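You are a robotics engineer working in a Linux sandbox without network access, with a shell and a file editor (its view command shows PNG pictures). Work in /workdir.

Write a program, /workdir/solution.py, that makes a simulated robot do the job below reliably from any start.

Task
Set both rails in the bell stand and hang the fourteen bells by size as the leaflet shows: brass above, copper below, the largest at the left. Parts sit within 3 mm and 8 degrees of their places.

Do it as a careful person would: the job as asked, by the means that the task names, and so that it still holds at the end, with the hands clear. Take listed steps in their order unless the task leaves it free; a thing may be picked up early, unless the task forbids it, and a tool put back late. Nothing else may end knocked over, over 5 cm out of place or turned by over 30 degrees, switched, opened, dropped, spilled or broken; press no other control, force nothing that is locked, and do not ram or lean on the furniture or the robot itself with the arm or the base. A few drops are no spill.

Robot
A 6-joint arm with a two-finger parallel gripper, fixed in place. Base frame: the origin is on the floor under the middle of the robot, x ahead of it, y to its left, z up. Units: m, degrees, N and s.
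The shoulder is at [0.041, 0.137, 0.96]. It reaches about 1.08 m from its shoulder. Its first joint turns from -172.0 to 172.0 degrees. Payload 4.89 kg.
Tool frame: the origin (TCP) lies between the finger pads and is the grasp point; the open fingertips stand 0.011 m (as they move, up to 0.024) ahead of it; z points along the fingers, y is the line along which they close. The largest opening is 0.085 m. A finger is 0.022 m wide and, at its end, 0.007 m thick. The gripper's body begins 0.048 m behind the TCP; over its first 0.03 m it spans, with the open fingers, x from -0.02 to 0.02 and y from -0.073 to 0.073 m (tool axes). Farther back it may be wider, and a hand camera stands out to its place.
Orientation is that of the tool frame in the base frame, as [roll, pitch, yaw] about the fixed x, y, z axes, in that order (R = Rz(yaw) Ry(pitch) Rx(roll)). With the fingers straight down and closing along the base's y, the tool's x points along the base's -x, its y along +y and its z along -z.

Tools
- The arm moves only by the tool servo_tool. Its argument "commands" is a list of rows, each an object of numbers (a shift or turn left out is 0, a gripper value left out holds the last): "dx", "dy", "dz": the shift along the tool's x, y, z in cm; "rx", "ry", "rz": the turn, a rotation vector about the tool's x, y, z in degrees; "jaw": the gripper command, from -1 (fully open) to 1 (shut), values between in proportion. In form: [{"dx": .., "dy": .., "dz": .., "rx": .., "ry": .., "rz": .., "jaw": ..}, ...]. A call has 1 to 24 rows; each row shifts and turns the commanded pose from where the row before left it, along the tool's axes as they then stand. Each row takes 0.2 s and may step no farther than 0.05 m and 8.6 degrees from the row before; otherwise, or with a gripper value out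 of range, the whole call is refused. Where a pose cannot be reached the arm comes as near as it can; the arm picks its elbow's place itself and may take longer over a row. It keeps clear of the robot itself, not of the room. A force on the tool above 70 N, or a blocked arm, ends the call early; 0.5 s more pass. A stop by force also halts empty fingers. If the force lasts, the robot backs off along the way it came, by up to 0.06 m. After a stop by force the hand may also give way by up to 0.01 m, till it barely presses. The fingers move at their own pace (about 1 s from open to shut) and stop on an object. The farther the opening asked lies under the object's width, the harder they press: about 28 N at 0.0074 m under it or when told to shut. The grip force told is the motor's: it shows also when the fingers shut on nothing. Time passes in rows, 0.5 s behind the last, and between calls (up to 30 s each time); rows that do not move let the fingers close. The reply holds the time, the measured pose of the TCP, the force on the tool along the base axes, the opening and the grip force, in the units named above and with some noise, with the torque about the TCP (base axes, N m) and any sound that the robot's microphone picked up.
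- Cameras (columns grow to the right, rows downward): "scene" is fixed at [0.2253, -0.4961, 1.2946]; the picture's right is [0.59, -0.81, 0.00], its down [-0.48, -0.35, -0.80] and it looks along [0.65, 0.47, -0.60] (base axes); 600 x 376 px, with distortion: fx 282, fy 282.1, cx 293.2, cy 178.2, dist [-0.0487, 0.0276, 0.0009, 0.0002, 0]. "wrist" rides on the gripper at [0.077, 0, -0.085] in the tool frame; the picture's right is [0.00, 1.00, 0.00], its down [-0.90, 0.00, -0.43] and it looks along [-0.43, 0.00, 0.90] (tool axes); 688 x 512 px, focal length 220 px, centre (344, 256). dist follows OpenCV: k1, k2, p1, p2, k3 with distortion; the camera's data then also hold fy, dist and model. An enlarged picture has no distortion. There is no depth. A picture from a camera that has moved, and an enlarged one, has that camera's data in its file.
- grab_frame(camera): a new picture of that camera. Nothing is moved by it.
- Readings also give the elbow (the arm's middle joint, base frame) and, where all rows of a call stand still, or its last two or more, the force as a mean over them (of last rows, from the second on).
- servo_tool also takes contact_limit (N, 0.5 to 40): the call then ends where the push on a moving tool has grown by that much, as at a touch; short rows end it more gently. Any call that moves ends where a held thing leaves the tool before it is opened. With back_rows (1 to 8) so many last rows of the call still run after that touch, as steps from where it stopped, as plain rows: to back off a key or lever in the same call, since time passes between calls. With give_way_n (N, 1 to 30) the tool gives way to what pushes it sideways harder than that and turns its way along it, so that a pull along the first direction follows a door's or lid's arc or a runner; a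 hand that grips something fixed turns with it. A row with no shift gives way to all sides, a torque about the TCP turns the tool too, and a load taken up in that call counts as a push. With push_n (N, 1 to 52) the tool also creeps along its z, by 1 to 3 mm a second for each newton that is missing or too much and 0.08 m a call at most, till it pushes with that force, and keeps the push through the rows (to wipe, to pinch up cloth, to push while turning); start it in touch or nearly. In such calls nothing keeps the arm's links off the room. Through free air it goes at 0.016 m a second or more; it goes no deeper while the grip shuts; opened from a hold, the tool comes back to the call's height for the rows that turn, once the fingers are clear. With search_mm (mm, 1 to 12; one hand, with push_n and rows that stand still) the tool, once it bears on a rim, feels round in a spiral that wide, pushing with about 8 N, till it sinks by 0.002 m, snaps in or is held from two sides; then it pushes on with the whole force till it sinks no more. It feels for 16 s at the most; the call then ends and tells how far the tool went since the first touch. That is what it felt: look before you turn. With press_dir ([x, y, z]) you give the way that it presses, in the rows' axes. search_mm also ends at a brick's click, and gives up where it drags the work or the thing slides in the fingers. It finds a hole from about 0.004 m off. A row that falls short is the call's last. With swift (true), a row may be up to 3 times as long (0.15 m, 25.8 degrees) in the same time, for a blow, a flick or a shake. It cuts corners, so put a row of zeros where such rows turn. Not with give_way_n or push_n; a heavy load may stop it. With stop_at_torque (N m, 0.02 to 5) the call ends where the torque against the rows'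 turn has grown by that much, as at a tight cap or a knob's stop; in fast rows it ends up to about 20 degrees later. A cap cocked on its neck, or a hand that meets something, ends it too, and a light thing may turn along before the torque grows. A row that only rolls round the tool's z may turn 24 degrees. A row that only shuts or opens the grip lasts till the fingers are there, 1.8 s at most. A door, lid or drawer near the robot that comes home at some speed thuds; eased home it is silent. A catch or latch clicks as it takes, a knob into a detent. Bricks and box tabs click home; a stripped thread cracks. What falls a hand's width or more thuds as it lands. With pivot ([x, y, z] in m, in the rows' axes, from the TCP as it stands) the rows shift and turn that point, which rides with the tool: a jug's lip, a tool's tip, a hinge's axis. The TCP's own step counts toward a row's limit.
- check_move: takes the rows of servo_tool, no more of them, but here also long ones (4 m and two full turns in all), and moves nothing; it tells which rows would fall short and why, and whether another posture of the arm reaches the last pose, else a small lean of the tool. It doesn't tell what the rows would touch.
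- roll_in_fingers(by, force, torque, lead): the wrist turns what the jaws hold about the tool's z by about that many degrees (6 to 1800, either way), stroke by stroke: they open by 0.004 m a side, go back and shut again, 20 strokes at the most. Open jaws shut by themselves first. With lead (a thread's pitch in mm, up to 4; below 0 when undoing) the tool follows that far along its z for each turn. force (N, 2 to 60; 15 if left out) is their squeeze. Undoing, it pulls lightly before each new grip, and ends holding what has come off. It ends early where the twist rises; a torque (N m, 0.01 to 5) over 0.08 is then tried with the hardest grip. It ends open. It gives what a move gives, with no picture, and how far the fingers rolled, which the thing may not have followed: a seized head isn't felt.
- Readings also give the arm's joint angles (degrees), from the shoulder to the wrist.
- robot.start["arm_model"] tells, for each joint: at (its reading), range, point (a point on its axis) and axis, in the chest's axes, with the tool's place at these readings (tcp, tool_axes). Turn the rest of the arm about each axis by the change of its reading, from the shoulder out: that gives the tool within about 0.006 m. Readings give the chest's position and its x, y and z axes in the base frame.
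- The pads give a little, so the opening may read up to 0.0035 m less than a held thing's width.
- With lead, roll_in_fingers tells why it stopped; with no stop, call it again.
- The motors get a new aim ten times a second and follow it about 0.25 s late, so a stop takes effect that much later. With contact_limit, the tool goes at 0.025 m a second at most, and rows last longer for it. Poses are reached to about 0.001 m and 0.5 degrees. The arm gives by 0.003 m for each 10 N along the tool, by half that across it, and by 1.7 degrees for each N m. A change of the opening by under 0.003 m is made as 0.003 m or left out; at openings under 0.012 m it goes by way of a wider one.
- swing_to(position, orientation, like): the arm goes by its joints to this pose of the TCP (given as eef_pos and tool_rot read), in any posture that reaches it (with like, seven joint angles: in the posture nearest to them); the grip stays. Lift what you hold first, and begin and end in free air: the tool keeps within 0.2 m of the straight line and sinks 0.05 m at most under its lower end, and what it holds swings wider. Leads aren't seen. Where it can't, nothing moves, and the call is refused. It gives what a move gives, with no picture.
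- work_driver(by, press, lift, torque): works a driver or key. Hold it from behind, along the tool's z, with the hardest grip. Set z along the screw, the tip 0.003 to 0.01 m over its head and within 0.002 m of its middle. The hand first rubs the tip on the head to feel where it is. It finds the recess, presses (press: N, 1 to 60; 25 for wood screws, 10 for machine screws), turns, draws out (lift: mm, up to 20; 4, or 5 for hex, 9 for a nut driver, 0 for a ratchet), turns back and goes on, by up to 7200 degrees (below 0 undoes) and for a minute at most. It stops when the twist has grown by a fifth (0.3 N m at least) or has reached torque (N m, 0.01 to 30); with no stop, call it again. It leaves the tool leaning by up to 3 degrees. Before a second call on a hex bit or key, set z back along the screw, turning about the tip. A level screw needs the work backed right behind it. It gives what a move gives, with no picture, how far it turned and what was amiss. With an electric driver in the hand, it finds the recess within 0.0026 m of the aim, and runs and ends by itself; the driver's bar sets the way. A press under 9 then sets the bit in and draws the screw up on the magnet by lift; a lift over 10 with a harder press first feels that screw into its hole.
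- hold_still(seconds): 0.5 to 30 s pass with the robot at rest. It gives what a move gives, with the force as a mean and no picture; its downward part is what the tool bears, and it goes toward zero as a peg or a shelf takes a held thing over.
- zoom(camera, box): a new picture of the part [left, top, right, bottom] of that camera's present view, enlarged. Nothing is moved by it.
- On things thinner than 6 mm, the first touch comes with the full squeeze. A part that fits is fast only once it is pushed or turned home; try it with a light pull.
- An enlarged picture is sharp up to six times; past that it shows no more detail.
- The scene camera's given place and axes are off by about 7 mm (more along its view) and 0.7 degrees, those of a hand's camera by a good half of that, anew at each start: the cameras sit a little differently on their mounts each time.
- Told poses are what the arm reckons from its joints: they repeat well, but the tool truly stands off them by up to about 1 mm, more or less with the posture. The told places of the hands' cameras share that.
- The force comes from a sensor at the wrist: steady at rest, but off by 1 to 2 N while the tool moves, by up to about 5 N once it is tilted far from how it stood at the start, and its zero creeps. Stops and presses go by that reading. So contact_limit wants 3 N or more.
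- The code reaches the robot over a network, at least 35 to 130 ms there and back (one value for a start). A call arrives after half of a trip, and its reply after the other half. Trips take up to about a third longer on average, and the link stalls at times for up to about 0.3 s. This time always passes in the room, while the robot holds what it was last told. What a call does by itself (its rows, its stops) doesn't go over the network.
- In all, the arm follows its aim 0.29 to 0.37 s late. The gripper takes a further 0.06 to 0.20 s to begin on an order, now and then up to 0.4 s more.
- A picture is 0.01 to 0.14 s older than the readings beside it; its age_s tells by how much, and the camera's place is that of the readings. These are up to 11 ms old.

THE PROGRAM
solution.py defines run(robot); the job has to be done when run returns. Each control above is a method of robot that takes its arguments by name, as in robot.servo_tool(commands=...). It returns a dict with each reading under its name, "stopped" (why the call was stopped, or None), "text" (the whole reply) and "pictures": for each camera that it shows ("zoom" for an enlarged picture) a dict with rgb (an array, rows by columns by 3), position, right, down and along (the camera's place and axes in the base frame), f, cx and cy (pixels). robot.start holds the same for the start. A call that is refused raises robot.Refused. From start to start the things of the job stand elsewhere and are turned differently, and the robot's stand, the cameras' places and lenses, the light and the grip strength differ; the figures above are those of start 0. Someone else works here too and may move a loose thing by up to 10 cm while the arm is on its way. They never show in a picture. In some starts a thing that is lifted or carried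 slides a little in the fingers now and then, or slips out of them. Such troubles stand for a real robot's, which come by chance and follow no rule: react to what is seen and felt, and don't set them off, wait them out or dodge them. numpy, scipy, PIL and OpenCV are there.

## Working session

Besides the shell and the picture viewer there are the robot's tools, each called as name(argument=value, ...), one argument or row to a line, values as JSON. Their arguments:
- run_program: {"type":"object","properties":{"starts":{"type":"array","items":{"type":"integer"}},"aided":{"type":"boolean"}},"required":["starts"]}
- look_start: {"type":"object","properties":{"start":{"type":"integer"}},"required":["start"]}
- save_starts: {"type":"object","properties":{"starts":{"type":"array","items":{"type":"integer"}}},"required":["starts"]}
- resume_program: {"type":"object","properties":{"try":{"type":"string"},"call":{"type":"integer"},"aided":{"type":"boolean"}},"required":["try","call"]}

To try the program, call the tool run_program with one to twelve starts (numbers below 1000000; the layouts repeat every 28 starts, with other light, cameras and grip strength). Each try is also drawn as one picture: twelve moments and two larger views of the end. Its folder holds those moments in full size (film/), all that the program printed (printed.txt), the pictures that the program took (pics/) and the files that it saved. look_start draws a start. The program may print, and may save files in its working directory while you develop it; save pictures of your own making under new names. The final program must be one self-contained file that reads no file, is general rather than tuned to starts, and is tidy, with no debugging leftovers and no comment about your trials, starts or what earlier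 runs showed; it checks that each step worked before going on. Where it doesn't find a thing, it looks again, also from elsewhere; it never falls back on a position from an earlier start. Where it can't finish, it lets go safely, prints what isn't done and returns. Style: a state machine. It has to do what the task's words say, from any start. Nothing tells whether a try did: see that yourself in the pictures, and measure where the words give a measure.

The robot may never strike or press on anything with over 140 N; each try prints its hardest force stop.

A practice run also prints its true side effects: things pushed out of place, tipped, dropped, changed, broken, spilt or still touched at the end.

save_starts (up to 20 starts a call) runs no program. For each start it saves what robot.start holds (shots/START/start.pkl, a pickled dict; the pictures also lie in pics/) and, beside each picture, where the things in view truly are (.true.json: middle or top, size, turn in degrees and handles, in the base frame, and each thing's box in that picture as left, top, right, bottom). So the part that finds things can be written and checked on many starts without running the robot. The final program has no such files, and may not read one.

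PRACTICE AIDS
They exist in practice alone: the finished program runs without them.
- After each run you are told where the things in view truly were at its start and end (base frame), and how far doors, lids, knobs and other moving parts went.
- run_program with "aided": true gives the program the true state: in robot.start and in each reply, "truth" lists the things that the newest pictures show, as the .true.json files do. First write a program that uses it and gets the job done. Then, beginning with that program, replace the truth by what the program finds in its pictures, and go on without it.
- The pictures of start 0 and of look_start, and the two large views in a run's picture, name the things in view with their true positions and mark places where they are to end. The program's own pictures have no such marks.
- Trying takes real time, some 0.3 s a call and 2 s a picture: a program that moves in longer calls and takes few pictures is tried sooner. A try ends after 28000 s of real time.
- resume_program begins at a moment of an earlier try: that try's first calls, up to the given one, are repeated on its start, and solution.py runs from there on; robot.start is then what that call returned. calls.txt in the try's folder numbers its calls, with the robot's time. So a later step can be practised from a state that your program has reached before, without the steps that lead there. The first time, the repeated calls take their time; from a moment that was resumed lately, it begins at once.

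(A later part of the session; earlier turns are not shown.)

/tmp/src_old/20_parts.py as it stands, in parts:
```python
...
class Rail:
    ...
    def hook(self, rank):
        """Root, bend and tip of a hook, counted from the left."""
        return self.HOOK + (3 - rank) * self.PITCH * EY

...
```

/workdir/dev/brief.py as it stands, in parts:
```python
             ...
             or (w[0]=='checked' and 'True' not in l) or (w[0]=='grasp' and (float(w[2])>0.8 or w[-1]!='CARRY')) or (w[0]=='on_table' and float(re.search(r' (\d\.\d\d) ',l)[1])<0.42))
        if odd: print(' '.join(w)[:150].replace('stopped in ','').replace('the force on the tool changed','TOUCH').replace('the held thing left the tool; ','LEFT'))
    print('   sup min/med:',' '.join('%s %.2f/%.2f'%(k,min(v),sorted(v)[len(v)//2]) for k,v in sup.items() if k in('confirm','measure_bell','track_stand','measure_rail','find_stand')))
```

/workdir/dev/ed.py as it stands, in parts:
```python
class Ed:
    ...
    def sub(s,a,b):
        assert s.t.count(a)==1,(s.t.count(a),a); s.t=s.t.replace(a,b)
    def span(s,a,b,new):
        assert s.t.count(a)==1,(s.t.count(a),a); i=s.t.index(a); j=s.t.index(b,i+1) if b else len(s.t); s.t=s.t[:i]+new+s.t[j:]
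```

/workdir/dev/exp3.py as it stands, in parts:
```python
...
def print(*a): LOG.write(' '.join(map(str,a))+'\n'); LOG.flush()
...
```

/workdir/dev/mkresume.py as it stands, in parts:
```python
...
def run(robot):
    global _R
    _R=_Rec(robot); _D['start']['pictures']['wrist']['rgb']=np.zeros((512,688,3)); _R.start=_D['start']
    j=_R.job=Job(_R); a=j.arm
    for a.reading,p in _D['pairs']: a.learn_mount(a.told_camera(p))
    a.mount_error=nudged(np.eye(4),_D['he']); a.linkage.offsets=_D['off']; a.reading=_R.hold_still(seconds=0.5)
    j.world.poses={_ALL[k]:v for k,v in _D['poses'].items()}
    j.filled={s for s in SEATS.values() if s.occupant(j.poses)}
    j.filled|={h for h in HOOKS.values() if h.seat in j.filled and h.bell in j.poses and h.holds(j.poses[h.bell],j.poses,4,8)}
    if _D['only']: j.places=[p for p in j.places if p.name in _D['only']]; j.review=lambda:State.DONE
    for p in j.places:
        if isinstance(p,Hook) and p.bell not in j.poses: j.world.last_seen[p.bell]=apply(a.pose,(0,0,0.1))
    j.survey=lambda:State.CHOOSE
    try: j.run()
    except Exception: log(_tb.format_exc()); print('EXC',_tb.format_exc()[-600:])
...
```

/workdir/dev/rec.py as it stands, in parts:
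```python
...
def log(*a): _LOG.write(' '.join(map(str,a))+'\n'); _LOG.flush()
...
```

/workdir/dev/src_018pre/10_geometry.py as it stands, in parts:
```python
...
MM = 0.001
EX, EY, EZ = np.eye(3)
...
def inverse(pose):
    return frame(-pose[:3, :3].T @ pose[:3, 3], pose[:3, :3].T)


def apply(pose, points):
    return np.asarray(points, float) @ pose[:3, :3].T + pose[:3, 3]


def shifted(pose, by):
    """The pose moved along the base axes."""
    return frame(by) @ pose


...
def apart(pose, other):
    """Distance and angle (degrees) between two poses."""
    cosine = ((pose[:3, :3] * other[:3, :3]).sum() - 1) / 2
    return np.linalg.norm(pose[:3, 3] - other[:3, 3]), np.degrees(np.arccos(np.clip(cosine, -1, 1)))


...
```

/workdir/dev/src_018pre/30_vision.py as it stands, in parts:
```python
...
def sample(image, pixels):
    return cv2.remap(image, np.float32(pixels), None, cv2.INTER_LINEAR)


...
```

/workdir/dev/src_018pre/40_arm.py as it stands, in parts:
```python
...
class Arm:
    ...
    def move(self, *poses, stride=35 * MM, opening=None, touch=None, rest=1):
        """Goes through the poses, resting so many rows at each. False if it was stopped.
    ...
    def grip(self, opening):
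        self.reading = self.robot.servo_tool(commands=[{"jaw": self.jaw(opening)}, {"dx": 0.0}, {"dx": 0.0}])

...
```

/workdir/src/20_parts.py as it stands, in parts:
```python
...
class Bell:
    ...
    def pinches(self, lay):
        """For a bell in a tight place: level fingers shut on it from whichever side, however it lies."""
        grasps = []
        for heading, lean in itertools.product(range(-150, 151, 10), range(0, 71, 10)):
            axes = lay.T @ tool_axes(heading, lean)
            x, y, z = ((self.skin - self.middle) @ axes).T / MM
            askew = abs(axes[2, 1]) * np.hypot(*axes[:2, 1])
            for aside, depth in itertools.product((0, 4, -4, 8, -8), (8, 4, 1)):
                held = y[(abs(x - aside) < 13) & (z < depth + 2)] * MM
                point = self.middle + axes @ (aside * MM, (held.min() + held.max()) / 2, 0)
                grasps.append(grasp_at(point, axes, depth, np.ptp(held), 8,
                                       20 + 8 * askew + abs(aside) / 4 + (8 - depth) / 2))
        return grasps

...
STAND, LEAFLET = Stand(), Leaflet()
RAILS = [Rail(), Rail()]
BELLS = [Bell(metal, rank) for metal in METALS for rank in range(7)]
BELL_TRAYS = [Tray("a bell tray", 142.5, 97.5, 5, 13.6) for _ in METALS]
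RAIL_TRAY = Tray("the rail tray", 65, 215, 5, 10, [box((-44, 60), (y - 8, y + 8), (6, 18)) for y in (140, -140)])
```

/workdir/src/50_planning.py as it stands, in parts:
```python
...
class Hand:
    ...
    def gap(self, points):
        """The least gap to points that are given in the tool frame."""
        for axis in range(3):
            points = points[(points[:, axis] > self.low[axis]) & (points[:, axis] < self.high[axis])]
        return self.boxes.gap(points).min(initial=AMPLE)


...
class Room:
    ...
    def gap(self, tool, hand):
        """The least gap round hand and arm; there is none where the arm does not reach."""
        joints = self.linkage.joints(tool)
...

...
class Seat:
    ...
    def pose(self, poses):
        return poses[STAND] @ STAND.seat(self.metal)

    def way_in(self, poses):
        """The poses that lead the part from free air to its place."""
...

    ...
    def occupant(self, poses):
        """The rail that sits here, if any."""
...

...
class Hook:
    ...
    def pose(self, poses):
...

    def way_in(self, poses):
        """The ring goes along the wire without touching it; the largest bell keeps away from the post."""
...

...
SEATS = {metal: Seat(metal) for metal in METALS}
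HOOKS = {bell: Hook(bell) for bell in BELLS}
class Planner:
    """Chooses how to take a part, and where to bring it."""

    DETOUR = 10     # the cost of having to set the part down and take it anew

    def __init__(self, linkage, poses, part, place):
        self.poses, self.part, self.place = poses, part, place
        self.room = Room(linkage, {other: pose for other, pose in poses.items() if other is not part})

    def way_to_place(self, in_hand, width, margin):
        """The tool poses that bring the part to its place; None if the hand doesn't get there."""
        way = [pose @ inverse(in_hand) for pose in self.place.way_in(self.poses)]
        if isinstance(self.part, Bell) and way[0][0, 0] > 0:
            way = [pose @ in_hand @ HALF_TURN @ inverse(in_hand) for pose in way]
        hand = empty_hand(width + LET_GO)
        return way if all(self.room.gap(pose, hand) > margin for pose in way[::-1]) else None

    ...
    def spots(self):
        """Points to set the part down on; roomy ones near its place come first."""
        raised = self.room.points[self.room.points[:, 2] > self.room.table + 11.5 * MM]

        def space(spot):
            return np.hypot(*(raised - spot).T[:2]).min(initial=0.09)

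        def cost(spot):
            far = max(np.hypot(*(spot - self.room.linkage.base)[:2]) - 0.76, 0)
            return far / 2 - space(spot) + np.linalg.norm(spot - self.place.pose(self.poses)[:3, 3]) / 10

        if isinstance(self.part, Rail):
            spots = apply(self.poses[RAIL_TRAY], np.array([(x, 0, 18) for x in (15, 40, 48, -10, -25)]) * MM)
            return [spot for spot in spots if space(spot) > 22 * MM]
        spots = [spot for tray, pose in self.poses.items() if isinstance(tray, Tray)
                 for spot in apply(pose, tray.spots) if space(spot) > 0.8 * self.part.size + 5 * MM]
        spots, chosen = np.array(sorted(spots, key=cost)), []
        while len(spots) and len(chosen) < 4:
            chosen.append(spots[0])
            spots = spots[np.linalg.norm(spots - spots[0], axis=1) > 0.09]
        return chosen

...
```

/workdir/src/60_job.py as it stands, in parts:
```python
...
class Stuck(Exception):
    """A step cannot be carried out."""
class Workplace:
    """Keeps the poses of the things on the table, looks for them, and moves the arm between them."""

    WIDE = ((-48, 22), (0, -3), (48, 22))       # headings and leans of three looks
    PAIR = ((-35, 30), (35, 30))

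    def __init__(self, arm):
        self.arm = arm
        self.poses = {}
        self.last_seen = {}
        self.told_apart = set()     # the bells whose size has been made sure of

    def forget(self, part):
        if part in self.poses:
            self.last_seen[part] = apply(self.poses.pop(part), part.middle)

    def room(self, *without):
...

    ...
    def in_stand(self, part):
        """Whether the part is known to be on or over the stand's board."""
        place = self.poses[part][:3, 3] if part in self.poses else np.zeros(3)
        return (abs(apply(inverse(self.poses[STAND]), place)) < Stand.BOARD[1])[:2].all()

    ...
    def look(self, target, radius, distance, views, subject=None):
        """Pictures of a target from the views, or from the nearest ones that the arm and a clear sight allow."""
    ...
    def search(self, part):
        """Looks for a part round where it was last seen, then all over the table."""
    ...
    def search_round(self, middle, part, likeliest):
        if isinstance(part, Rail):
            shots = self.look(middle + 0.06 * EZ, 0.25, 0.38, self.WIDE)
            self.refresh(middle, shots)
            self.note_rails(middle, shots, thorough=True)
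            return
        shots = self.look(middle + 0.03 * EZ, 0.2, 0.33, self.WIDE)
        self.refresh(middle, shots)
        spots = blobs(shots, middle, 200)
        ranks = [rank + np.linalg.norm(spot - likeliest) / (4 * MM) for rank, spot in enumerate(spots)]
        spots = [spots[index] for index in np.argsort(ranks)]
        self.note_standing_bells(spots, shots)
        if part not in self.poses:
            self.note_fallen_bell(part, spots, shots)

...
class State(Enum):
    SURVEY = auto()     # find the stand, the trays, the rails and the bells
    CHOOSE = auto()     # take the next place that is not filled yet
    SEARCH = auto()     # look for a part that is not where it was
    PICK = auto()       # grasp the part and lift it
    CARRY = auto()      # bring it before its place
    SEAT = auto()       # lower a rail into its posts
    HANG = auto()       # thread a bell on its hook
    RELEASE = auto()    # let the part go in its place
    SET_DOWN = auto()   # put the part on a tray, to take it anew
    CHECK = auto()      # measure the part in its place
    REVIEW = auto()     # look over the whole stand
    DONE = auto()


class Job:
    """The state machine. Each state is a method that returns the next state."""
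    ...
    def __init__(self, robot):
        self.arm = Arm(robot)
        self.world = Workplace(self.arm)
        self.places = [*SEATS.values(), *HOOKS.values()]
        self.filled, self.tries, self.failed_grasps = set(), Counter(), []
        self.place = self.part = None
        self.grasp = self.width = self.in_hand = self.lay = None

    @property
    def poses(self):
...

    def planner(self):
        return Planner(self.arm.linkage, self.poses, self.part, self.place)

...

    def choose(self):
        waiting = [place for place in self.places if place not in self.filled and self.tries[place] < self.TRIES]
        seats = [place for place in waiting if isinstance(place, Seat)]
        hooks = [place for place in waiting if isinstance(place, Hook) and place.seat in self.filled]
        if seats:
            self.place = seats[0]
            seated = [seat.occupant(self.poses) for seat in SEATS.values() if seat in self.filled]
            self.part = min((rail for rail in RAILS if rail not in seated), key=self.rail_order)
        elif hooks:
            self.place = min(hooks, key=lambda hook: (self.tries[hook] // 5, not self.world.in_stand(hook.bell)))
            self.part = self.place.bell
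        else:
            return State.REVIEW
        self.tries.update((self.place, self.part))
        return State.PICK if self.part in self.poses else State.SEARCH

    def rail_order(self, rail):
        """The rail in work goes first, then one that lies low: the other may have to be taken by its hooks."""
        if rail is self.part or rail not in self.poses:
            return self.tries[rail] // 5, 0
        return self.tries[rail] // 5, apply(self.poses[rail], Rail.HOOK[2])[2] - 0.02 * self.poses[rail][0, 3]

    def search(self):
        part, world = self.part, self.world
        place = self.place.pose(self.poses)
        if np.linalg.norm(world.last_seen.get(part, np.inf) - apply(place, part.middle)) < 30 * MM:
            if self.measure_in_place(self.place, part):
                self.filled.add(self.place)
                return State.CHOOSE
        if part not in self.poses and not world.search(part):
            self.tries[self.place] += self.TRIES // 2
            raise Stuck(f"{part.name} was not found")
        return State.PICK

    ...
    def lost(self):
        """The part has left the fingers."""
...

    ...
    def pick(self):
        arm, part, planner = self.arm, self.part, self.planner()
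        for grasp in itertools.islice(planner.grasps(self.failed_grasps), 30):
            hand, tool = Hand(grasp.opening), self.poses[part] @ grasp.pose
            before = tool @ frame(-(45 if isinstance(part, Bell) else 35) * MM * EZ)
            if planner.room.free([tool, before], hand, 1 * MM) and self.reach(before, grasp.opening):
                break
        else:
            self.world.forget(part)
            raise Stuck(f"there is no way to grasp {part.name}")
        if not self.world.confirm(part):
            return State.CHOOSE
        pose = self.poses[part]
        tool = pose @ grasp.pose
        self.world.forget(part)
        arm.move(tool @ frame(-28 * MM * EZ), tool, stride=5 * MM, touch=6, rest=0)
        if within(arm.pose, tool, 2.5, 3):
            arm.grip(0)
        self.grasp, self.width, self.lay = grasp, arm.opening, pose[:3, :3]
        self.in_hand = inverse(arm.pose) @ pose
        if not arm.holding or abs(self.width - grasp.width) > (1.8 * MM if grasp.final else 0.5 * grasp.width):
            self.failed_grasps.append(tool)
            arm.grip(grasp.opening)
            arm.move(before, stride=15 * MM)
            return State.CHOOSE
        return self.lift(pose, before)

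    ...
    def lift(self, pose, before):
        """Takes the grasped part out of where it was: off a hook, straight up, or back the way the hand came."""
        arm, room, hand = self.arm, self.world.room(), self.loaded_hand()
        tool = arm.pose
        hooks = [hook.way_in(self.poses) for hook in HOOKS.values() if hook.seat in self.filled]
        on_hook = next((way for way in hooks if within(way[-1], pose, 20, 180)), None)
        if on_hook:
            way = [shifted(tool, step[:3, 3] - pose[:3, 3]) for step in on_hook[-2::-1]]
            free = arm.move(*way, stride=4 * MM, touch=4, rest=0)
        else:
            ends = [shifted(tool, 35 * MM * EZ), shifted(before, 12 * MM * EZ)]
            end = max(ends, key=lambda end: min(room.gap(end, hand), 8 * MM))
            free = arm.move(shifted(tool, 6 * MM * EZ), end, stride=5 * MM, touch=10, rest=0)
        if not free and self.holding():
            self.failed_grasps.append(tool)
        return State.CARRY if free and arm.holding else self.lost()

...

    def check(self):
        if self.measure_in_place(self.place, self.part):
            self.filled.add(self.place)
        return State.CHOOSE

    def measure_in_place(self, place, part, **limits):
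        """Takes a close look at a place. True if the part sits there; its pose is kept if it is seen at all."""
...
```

View /tmp/v.png

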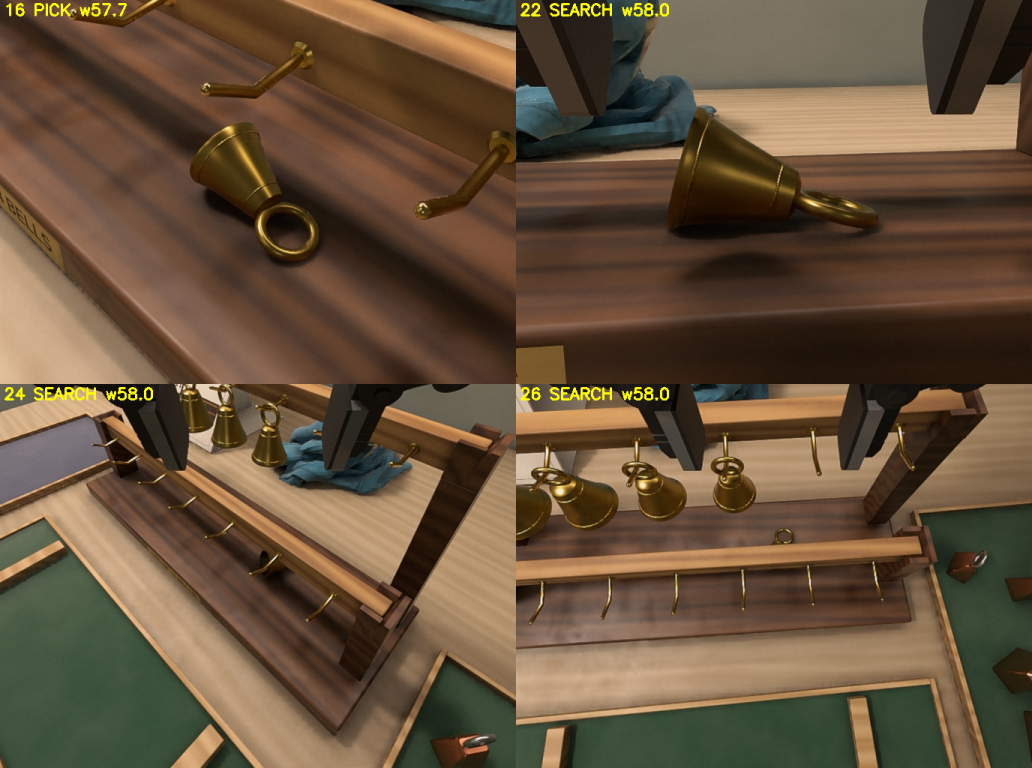

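```bash
cd /workdir; export OMP_NUM_THREADS=1; python - <<'E'
import re,glob,numpy as np
for d in sorted(glob.glob('runs/01[3459]*')):
    t=open(d+'/log.txt').read(); S=np.array(re.search(r'found the stand \((.*?) \|',t)[1].split(),float); L=t.splitlines(); out=[]; st=''
    for i,l in enumerate(L):
        if l[0]!=' ': st=l.split(' call')[0]
        if 'left the tool' in l and 'DROP' not in L[i+1]:
            p=np.array(re.findall(r'\[([-\d., ]+)\]',l)[0].split(','),float)
            f=next((x for x in L[i:] if 'searched' in x),''); q=re.search(r'\((.*?) \|',f)
            out.append('%s %s->%s'%(st.replace(' bell ','').replace('CARRY ',''),((p-S)*1000).round().astype(int).tolist(),q and ((np.array(q[1].split(),float)-S)*1000).round().astype(int).tolist()[:2]))
    if out: print(d[5:],'; '.join(out))
E
```

```text
013_start13 PICK brass3 [4, 388, 100]->[6, 394]; brass6 [-173, -79, 87]->[-197, -98]
013_start24 a rail [-36, 31, 237]->[-111, 11]; a rail [-136, -19, 172]->[-105, 10]; PICK brass2 [-208, 338, 103]->[-205, 333]; brass3 [-182, 294, 134]->[-239, 367]
013_start3 a rail [-214, 5, 230]->[-213, -23]; PICK copper1 [-81, 355, 98]->[-80, 363]; PICK copper2 [-184, -293, 107]->[-178, -292]
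015_start19 brass5 [-175, 344, 95]->[-157, 355]; copper3 [-127, 52, 108]->[-230, 40]; copper4 [-179, -6, 90]->[-194, -48]
015_start20 PICK copper1 [6, -352, 104]->[7, -360]; copper2 [-184, -187, 106]->[-196, -321]
015_start27 brass6 [-188, 218, 90]->[-178, 300]
015_start34 brass6 [-174, 20, 92]->[-224, 84]; copper2 [-195, -136, 102]->[-191, -198]; copper3 [-141, 56, 103]->[-227, 47]
015_start37 brass2 [-184, 182, 101]->[-256, 302]; brass6 [-181, 3, 91]->[-227, 89]; SET_DOWN brass6 [-180, 246, 54]->[-224, 182]; brass7 [-200, -42, 78]->[-244, 67]
019_start18 copper2 [-173, -155, 103]->[-154, -294]
019_start20 copper2 [-182, -97, 103]->[-216, -222]
019_start6 brass1 [-174, 169, 132]->[-252, 165]
```

```bash
cd /workdir; export OMP_NUM_THREADS=1; PYTHONPATH=dev python - <<'E'
from ed import Ed
with Ed('src/20_parts.py') as e:
    e.sub('''"""For a bell in a tight place: level fingers shut on it from whichever side, however it lies."""''','''"""For a bell that lies against something: the fingers come from above and shut on it any way round."""''')
    e.sub("itertools.product(range(-150, 151, 10), range(0, 71, 10))","itertools.product(range(-150, 151, 10), (0, 12, 24))")
with Ed('src/50_planning.py') as e:
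    e.sub('''"""Chooses how to take a part, and where to bring it."""''','''"""Chooses how to take a part, and how to bring it to its place or, if it has none for now, to a tray."""''')
    e.sub('''        way = [pose @ inverse(in_hand) for pose in self.place.way_in(self.poses)]
''','''        if not self.place:
            return None
        way = [pose @ inverse(in_hand) for pose in self.place.way_in(self.poses)]
''')
    e.sub('''self.room.table + 11.5 * MM]
''','''self.room.table + 11.5 * MM]
        goal = self.place.pose(self.poses) if self.place else self.poses[STAND]
''')
    e.sub("np.linalg.norm(spot - self.place.pose(self.poses)[:3, 3]) / 10","np.linalg.norm(spot - goal[:3, 3]) / 10")
    e.sub("for tray, pose in self.poses.items() if isinstance(tray, Tray)\n","for tray, pose in self.poses.items() if tray in BELL_TRAYS or tray is RAIL_TRAY and self.place\n")
with Ed('src/60_job.py') as e:
    e.sub('''    PAIR = ((-35, 30), (35, 30))
''','''    PAIR = ((-35, 30), (35, 30))
    LOW = ((25, 52), (0, 66), (-25, 52))
''')
    e.sub('''        """Whether the part is known to be on or over the stand's board."""
        place = self.poses[part][:3, 3] if part in self.poses else np.zeros(3)''','''        """Whether the part is, or was last seen, on or over the stand's board."""
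        place = self.poses[part][:3, 3] if part in self.poses else self.last_seen.get(part, np.zeros(3))''')
    e.sub("shots = self.look(middle + 0.03 * EZ, 0.2, 0.33, self.WIDE)\n        self.refresh","shots = self.look(middle + 0.03 * EZ, 0.2, 0.33, self.WIDE + (self.LOW if self.in_stand(part) else ()))\n        self.refresh")
    e.sub('''    CHECK = auto() ''','''    CLEAR = auto()      # take down what bars the way to a bell that has fallen into the stand
    CHECK = auto() ''')
    e.sub('''        self.place = self.part = None
''','''        self.place = self.part = None
        self.goal = None        # the place, unless the part has to wait on a tray
''')
    e.sub("Planner(self.arm.linkage, self.poses, self.part, self.place)","Planner(self.arm.linkage, self.poses, self.part, self.goal)")
    e.span("    def choose(self):","    def rail_order(",'''    def choose(self):
        """Rails go before bells; but a bell that has fallen into the stand goes before all that would shut it in."""
        waiting = [place for place in self.places if place not in self.filled and self.tries[place] < self.TRIES]
        strays = [place for place in waiting if isinstance(place, Hook) and self.world.in_stand(place.bell)]
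        ready = [place for place in waiting if isinstance(place, Seat) or place.seat in self.filled]
        if not ready:
            return State.REVIEW
        self.place = min(strays + ready, key=lambda place: self.tries[place] // 5 if isinstance(place, Hook) else 0)
        self.goal = self.place if self.place in ready else None
        if isinstance(self.place, Seat):
            seated = [seat.occupant(self.poses) for seat in SEATS.values() if seat in self.filled]
            self.part = min((rail for rail in RAILS if rail not in seated), key=self.rail_order)
        else:
            self.part = self.place.bell
        self.tries.update((self.place, self.part))
        return State.PICK if self.part in self.poses else State.SEARCH

''')
    e.span("        place = self.place.pose(self.poses)\n        if np.linalg.norm(world.last_seen","        if part not in self.poses and not world.search",'''        last_seen = world.last_seen.get(part, np.inf)
        if self.goal and np.linalg.norm(last_seen - apply(self.goal.pose(self.poses), part.middle)) < 30 * MM:
            if self.measure_in_place(self.goal, part):
                self.filled.add(self.goal)
                return State.CHOOSE
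''')
    e.sub('''            self.world.forget(part)
            raise Stuck(f"there is no way to grasp {part.name}")
''','''            if isinstance(part, Bell) and self.goal and self.world.in_stand(part) and SEATS["copper"] in self.filled:
                return State.CLEAR
            self.world.forget(part)
            raise Stuck(f"there is no way to grasp {part.name}")
''')
    e.sub('''    def check(self):''','''    def clear(self):
        """Sets aside the nearest bell of the lower rail, or that rail once it is bare."""
        seat, stray = SEATS["copper"], self.poses[self.part]
        hung = [bell for bell, hook in HOOKS.items() if hook.seat is seat and hook in self.filled]
        self.tries[self.place] -= 1
        self.part = min(hung, key=lambda bell: apart(self.poses[bell], stray)[0], default=seat.occupant(self.poses))
        self.place, self.goal = HOOKS.get(self.part, seat), None
        self.tries[self.place] += 1
        self.filled.remove(self.place)
        return State.PICK

    def check(self):''')
    e.sub("stride=5 * MM, touch=10, rest=0)","stride=5 * MM, touch=8, rest=0)")
E
python dev/mkresume.py 020_start26 0 2>/dev/null; python dev/mkresume.py 019_start26 335 'brass bell 6' 'the rail for the copper bells' 'the rail for the brass bells'; sed -i 's/apply(a.pose,(0,0,0.1))/j.world.on_table(-0.02,-0.08)/' /tmp/resume.py; dev/build.sh /tmp/resume.py
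```

```text
2040 solution.py
```

resume_program(
  try="020_start26",
  call=356,
  aided=true,
)

```text
start 26: the program ran to its end; ended at 924 s after 109 calls; force stops 0; side effects: none; picture: runs/021_start26/film.png
truly, at the start (base frame, m): bell stand middle [0.786, -0.059, 0.845], turned -92.0 degrees; hook rail middle [0.556, -0.068, 0.769], turned -90.0 degrees; hook rail middle [0.616, -0.069, 0.769], turned -90.0 degrees; brass cone bell middle [0.681, 0.364, 0.779], turned -92.0 degrees; brass cone bell middle [0.609, 0.278, 0.778], turned 164.0 degrees; brass cone bell middle [0.867, 0.343, 0.77], turned -125.0 degrees; brass cone bell middle [0.676, 0.244, 0.774], turned -92.0 degrees; brass cone bell middle [0.707, 0.305, 0.772], turned 90.0 degrees; brass cone bell middle [0.787, 0.245, 0.77], turned -92.0 degrees; brass cone bell middle [0.595, 0.352, 0.768], turned -92.0 degrees; copper cow bell middle [0.76, -0.479, 0.779], turned -144.0 degrees; copper cow bell middle [0.595, -0.378, 0.777], turned 169.0 degrees; copper cow bell middle [0.653, -0.373, 0.775], turned 116.0 degrees; copper cow bell middle [0.73, -0.412, 0.773], turned -90.0 degrees; copper cow bell middle [0.759, -0.35, 0.771], turned -39.0 degrees; copper cow bell middle [0.59, -0.457, 0.769], turned -90.0 degrees
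truly, at the end (base frame, m): bell stand middle [0.782, -0.059, 0.845], turned -92.0 degrees; hook rail middle [0.749, -0.058, 0.836], turned -92.0 degrees; hook rail middle [0.814, -0.06, 0.936], turned -92.0 degrees; brass cone bell middle [0.811, 0.109, 0.902], turned 87.0 degrees; brass cone bell middle [0.81, 0.053, 0.904], turned 88.0 degrees; brass cone bell middle [0.808, -0.003, 0.906], turned -92.0 degrees; brass cone bell middle [0.807, -0.059, 0.908], turned -93.0 degrees; brass cone bell middle [0.805, -0.116, 0.91], turned -92.0 degrees; brass cone bell middle [0.803, -0.171, 0.912], turned 89.0 degrees; brass cone bell middle [0.595, 0.352, 0.768], turned -92.0 degrees; copper cow bell middle [0.76, -0.479, 0.779], turned -144.0 degrees; copper cow bell middle [0.595, -0.378, 0.777], turned 169.0 degrees; copper cow bell middle [0.653, -0.373, 0.775], turned 116.0 degrees; copper cow bell middle [0.73, -0.412, 0.773], turned -90.0 degrees; copper cow bell middle [0.759, -0.35, 0.771], turned -39.0 degrees; copper cow bell middle [0.59, -0.457, 0.769], turned -90.0 degrees
Both rails are set and all fourteen bells hang.
```

```bash
cd /workdir; grep -v -e refresh -e on_table -e 'polish' runs/021_start26/log.txt | cut -c1-150 | sed 's/real.*//; s/the force on the tool changed//' | head -70
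```

```text
SEARCH brass bell 6 call 1 t 697.6 
    searched brass bell 6 (0.8084 -0.1566 0.7641 | -164 73 164)
PICK brass bell 6 call 19 t 747.1 
CLEAR brass bell 6 call 19 t 747.1 
PICK a rail call 19 t 747.1 
    confirm 22 a rail sup 0.68 [0.9 0.5 -0.2 | 0.0 -0.8 0.1] ERR [ 0.1 -0.2 -0.6] yaw 0 tilt 2/0
    grasp cost 3.0 final True w 58.8/58.6 (-0.0226 0.0280 -0.0142 | 0 -20 0) CARRY
CARRY a rail call 25 t 765.2 
SET_DOWN a rail call 25 t 765.2 
    in_hand 26 a rail sup 0.61 [0.5 -0.2 -1.2 | 0.0 1.5 -0.1] ERR [-0.1 -0.4 -0.7] yaw 0 tilt 1/3
    in_hand 28 a rail sup 0.62 [0.1 0.1 -0.0 | -0.0 0.2 -0.0] ERR [-0.2  0.1 -1.1] yaw 0 tilt 1/2
   [call 30 t 772.8 stopped in row 14:   [0.5728, -0.0389, 0.7721] [0.3, 0.8, -1.6] 0.0588 ]
PICK brass bell 6 call 32 t 776.4 
    confirm 35 brass bell 6 sup 0.62 [-0.8 -0.3 -0.1 | -0.4 -0.5 1.9] ERR [ 1.7 -1.2 -0.5] yaw 2 tilt 105/106
    grasp cost 3.5 final False w 28.1/28.3 (0.0057 0.0000 -0.0304 | 180 -45 180) CARRY
CARRY brass bell 6 call 38 t 790.6 
SET_DOWN brass bell 6 call 38 t 790.6 
    in_hand 39 brass bell 6 sup 0.58 [0.5 -0.2 0.5 | -0.3 -0.1 -0.7] ERR [ 1.9 -1.1  0.1] yaw 2 tilt 106/107
    in_hand 42 brass bell 6 sup 0.45 [0.1 -0.1 -0.7 | 0.7 1.5 -2.0] ERR [ -6.1  -6.7 -15.6] yaw 15 tilt 104/71
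    in_hand 42 brass bell 6 sup 0.50 [2.8 -3.6 0.9 | -1.5 -0.3 7.9] ERR [ -6.1  -7.3 -12.6] yaw 14 tilt 96/71
    in_hand 42 brass bell 6 sup 0.53 [2.8 -2.1 1.2 | 5.6 0.2 4.4] ERR [ -6.1  -7.1 -12.4] yaw 15 tilt 96/71
    in_hand 42 brass bell 6 sup 0.48 [2.8 -1.7 0.5 | -6.6 -0.7 1.5] ERR [ -6.1  -6.9 -12.8] yaw 14 tilt 97/71
    in_hand 42 brass bell 6 sup 0.48 [2.6 1.0 1.3 | 6.5 -1.2 -1.1] ERR [ -6.3  -7.1 -13.4] yaw 14 tilt 98/71
    in_hand 42 brass bell 6 sup 0.53 [1.6 -1.4 1.1 | 1.5 0.2 3.9] ERR [ -6.2  -5.3 -10.5] yaw 18 tilt 105/71
   [call 44 t 803.3 stopped in row 10:   [0.6255, -0.0917, 0.7753] [0.3, 0.4, 0.9] 0.0268 ]
SEARCH a rail call 52 t 816.3 
    searched a rail (0.5952 -0.0677 0.7689 | -0 -1 -3)
PICK a rail call 58 t 828.5 
    confirm 61 a rail sup 0.65 [0.2 -0.2 -0.5 | 0.1 0.6 0.1] ERR [-0.  -0.  -0.5] yaw 0 tilt 0/0
    grasp cost 3.0 final True w 58.8/58.6 (-0.0226 0.0280 -0.0142 | 0 -20 0) CARRY
CARRY a rail call 64 t 853.8 
    track_stand 66 the stand sup 0.36 [-2.0 1.0 -0.3 | 0.0 0.0 -0.4] 
    FOLLOWED (0.7806 -0.0592 0.7395 | -0 0 -2)
SEAT a rail call 73 t 865.3 
    in_hand 74 a rail sup 0.64 [-0.6 -0.1 0.6 | -0.1 -1.9 -0.2] ERR [ 0.   0.  -0.6] yaw -1 tilt 2/0
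   [call 76 t 871.4 stopped in row 17:   [0.7398, -0.0296, 0.839] [0.2, 0.7, -1.3] 0.0588 ]
RELEASE a rail call 76 t 871.4 
CHECK a rail call 78 t 875.3 
    measure_rail 84 the stand sup 0.65 [0.0 0.0 0.1 | 0.0 -0.1 0.1] 
    checked a rail (True, '[-0.3 -0.3 0.8 | 0.0 -1.2 0.1]')
SEARCH brass bell 6 call 84 t 882.2 
    searched brass bell 6 (0.6288 -0.0892 0.7820 | -0 0 2)
PICK brass bell 6 call 90 t 890.9 
    confirm 93 brass bell 6 sup 0.81 [0.3 -0.2 0.1 | 0.2 -0.1 1.4] ERR [ 0.1 -0.3 -1.1] yaw -1 tilt 0/0
    grasp cost 0.0 final True w 20.8/21.2 (0.0037 0.0000 -0.0088 | 0 -22 0) CARRY
CARRY brass bell 6 call 96 t 903.2 
    track_stand 98 the stand sup 0.69 [0.3 -0.1 0.2 | 0.0 -0.0 0.1] 
HANG brass bell 6 call 98 t 906.3 
    in_hand 99 brass bell 6 sup 0.79 [-0.4 0.3 0.2 | 0.1 0.3 -0.2] ERR [-0.2 -0.8 -0.7] yaw -1 tilt 0/0
    in_hand 101 brass bell 6 sup 0.78 [-0.2 0.1 0.0 | -0.1 -0.4 0.1] ERR [-0.6  0.1 -0.5] yaw -1 tilt 0/0
RELEASE brass bell 6 call 102 t 912.9 
CHECK brass bell 6 call 104 t 916.4 
    checked brass bell 6 (True, '[-0.4 -0.0 0.8 | 0.6 -0.7 0.2]')
```

```bash
cd /workdir; export OMP_NUM_THREADS=1; PYTHONPATH=dev python - <<'E'
from ed import Ed
with Ed('src/60_job.py') as e:
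    e.sub('''            ends = [shifted(tool, 35 * MM * EZ), shifted(before, 12 * MM * EZ)]
            end = max(ends, key=lambda end: min(room.gap(end, hand), 8 * MM))
''','''            rise, wanted_gap = (35 * MM, 8 * MM) if isinstance(self.part, Bell) else (42 * MM, 0)
            ends = [shifted(tool, rise * EZ), shifted(before, 12 * MM * EZ)]
            end = max(ends, key=lambda end: min(room.gap(end, hand), wanted_gap))
''')
    e.sub('''        self.place = min(strays + ready, key=lambda place: self.tries[place] // 5 if isinstance(place, Hook) else 0)
''','''        urgent = [*SEATS.values(), *(hook for hook in strays if hook.bell in self.poses)]
        self.place = min(strays + ready, key=lambda place: 0 if place in urgent else self.tries[place] // 5)
''')
E
cat > dev/dropstand.py <<'E'

# ---- development: drops bells into the stand on purpose
import random as _rnd
_init=Job.__init__
def _new_init(self,robot):
    _init(self,robot); k=_rnd.randrange(5)
    self.places=list(SEATS.values())+[HOOKS[BELLS[i]] for i in sorted(_rnd.sample(range(7),3))+[7+k,8+k,9+k]]
Job.__init__=_new_init
_hang=Job.hang; _done=set(); _block=[]
def _new_hang(self):
    b=self.part; a=self.arm
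    if b not in _done and (b.metal=='brass' or self.place is self.places[-1]):
        _done.add(b); a.move(shifted(a.pose,(_rnd.uniform(-.015,.025) if b.metal=='brass' else .033)*EX),stride=.005)
        a.grip(a.opening+.008); log('    DROP',b.name,(apply(inverse(self.poses[STAND]),a.pose[:3,3])*1000).round())
        if b.metal=='copper': _block.append(b)
        return self.lost()
    return _hang(self)
Job.hang=_new_hang
_grasps=Planner.grasps
def _new_grasps(self,failed):
    if self.part in _block:
        if SEATS['copper'] in _R.job.filled and _R.job.world.in_stand(self.part): return iter(())
        _block.clear()
    return _grasps(self,failed)
Planner.grasps=_new_grasps
E
sed -i '2a import warnings; warnings.simplefilter("ignore",UserWarning)' dev/rec.py; dev/build.sh dev/dropstand.py
```

```text
2050 solution.py
```

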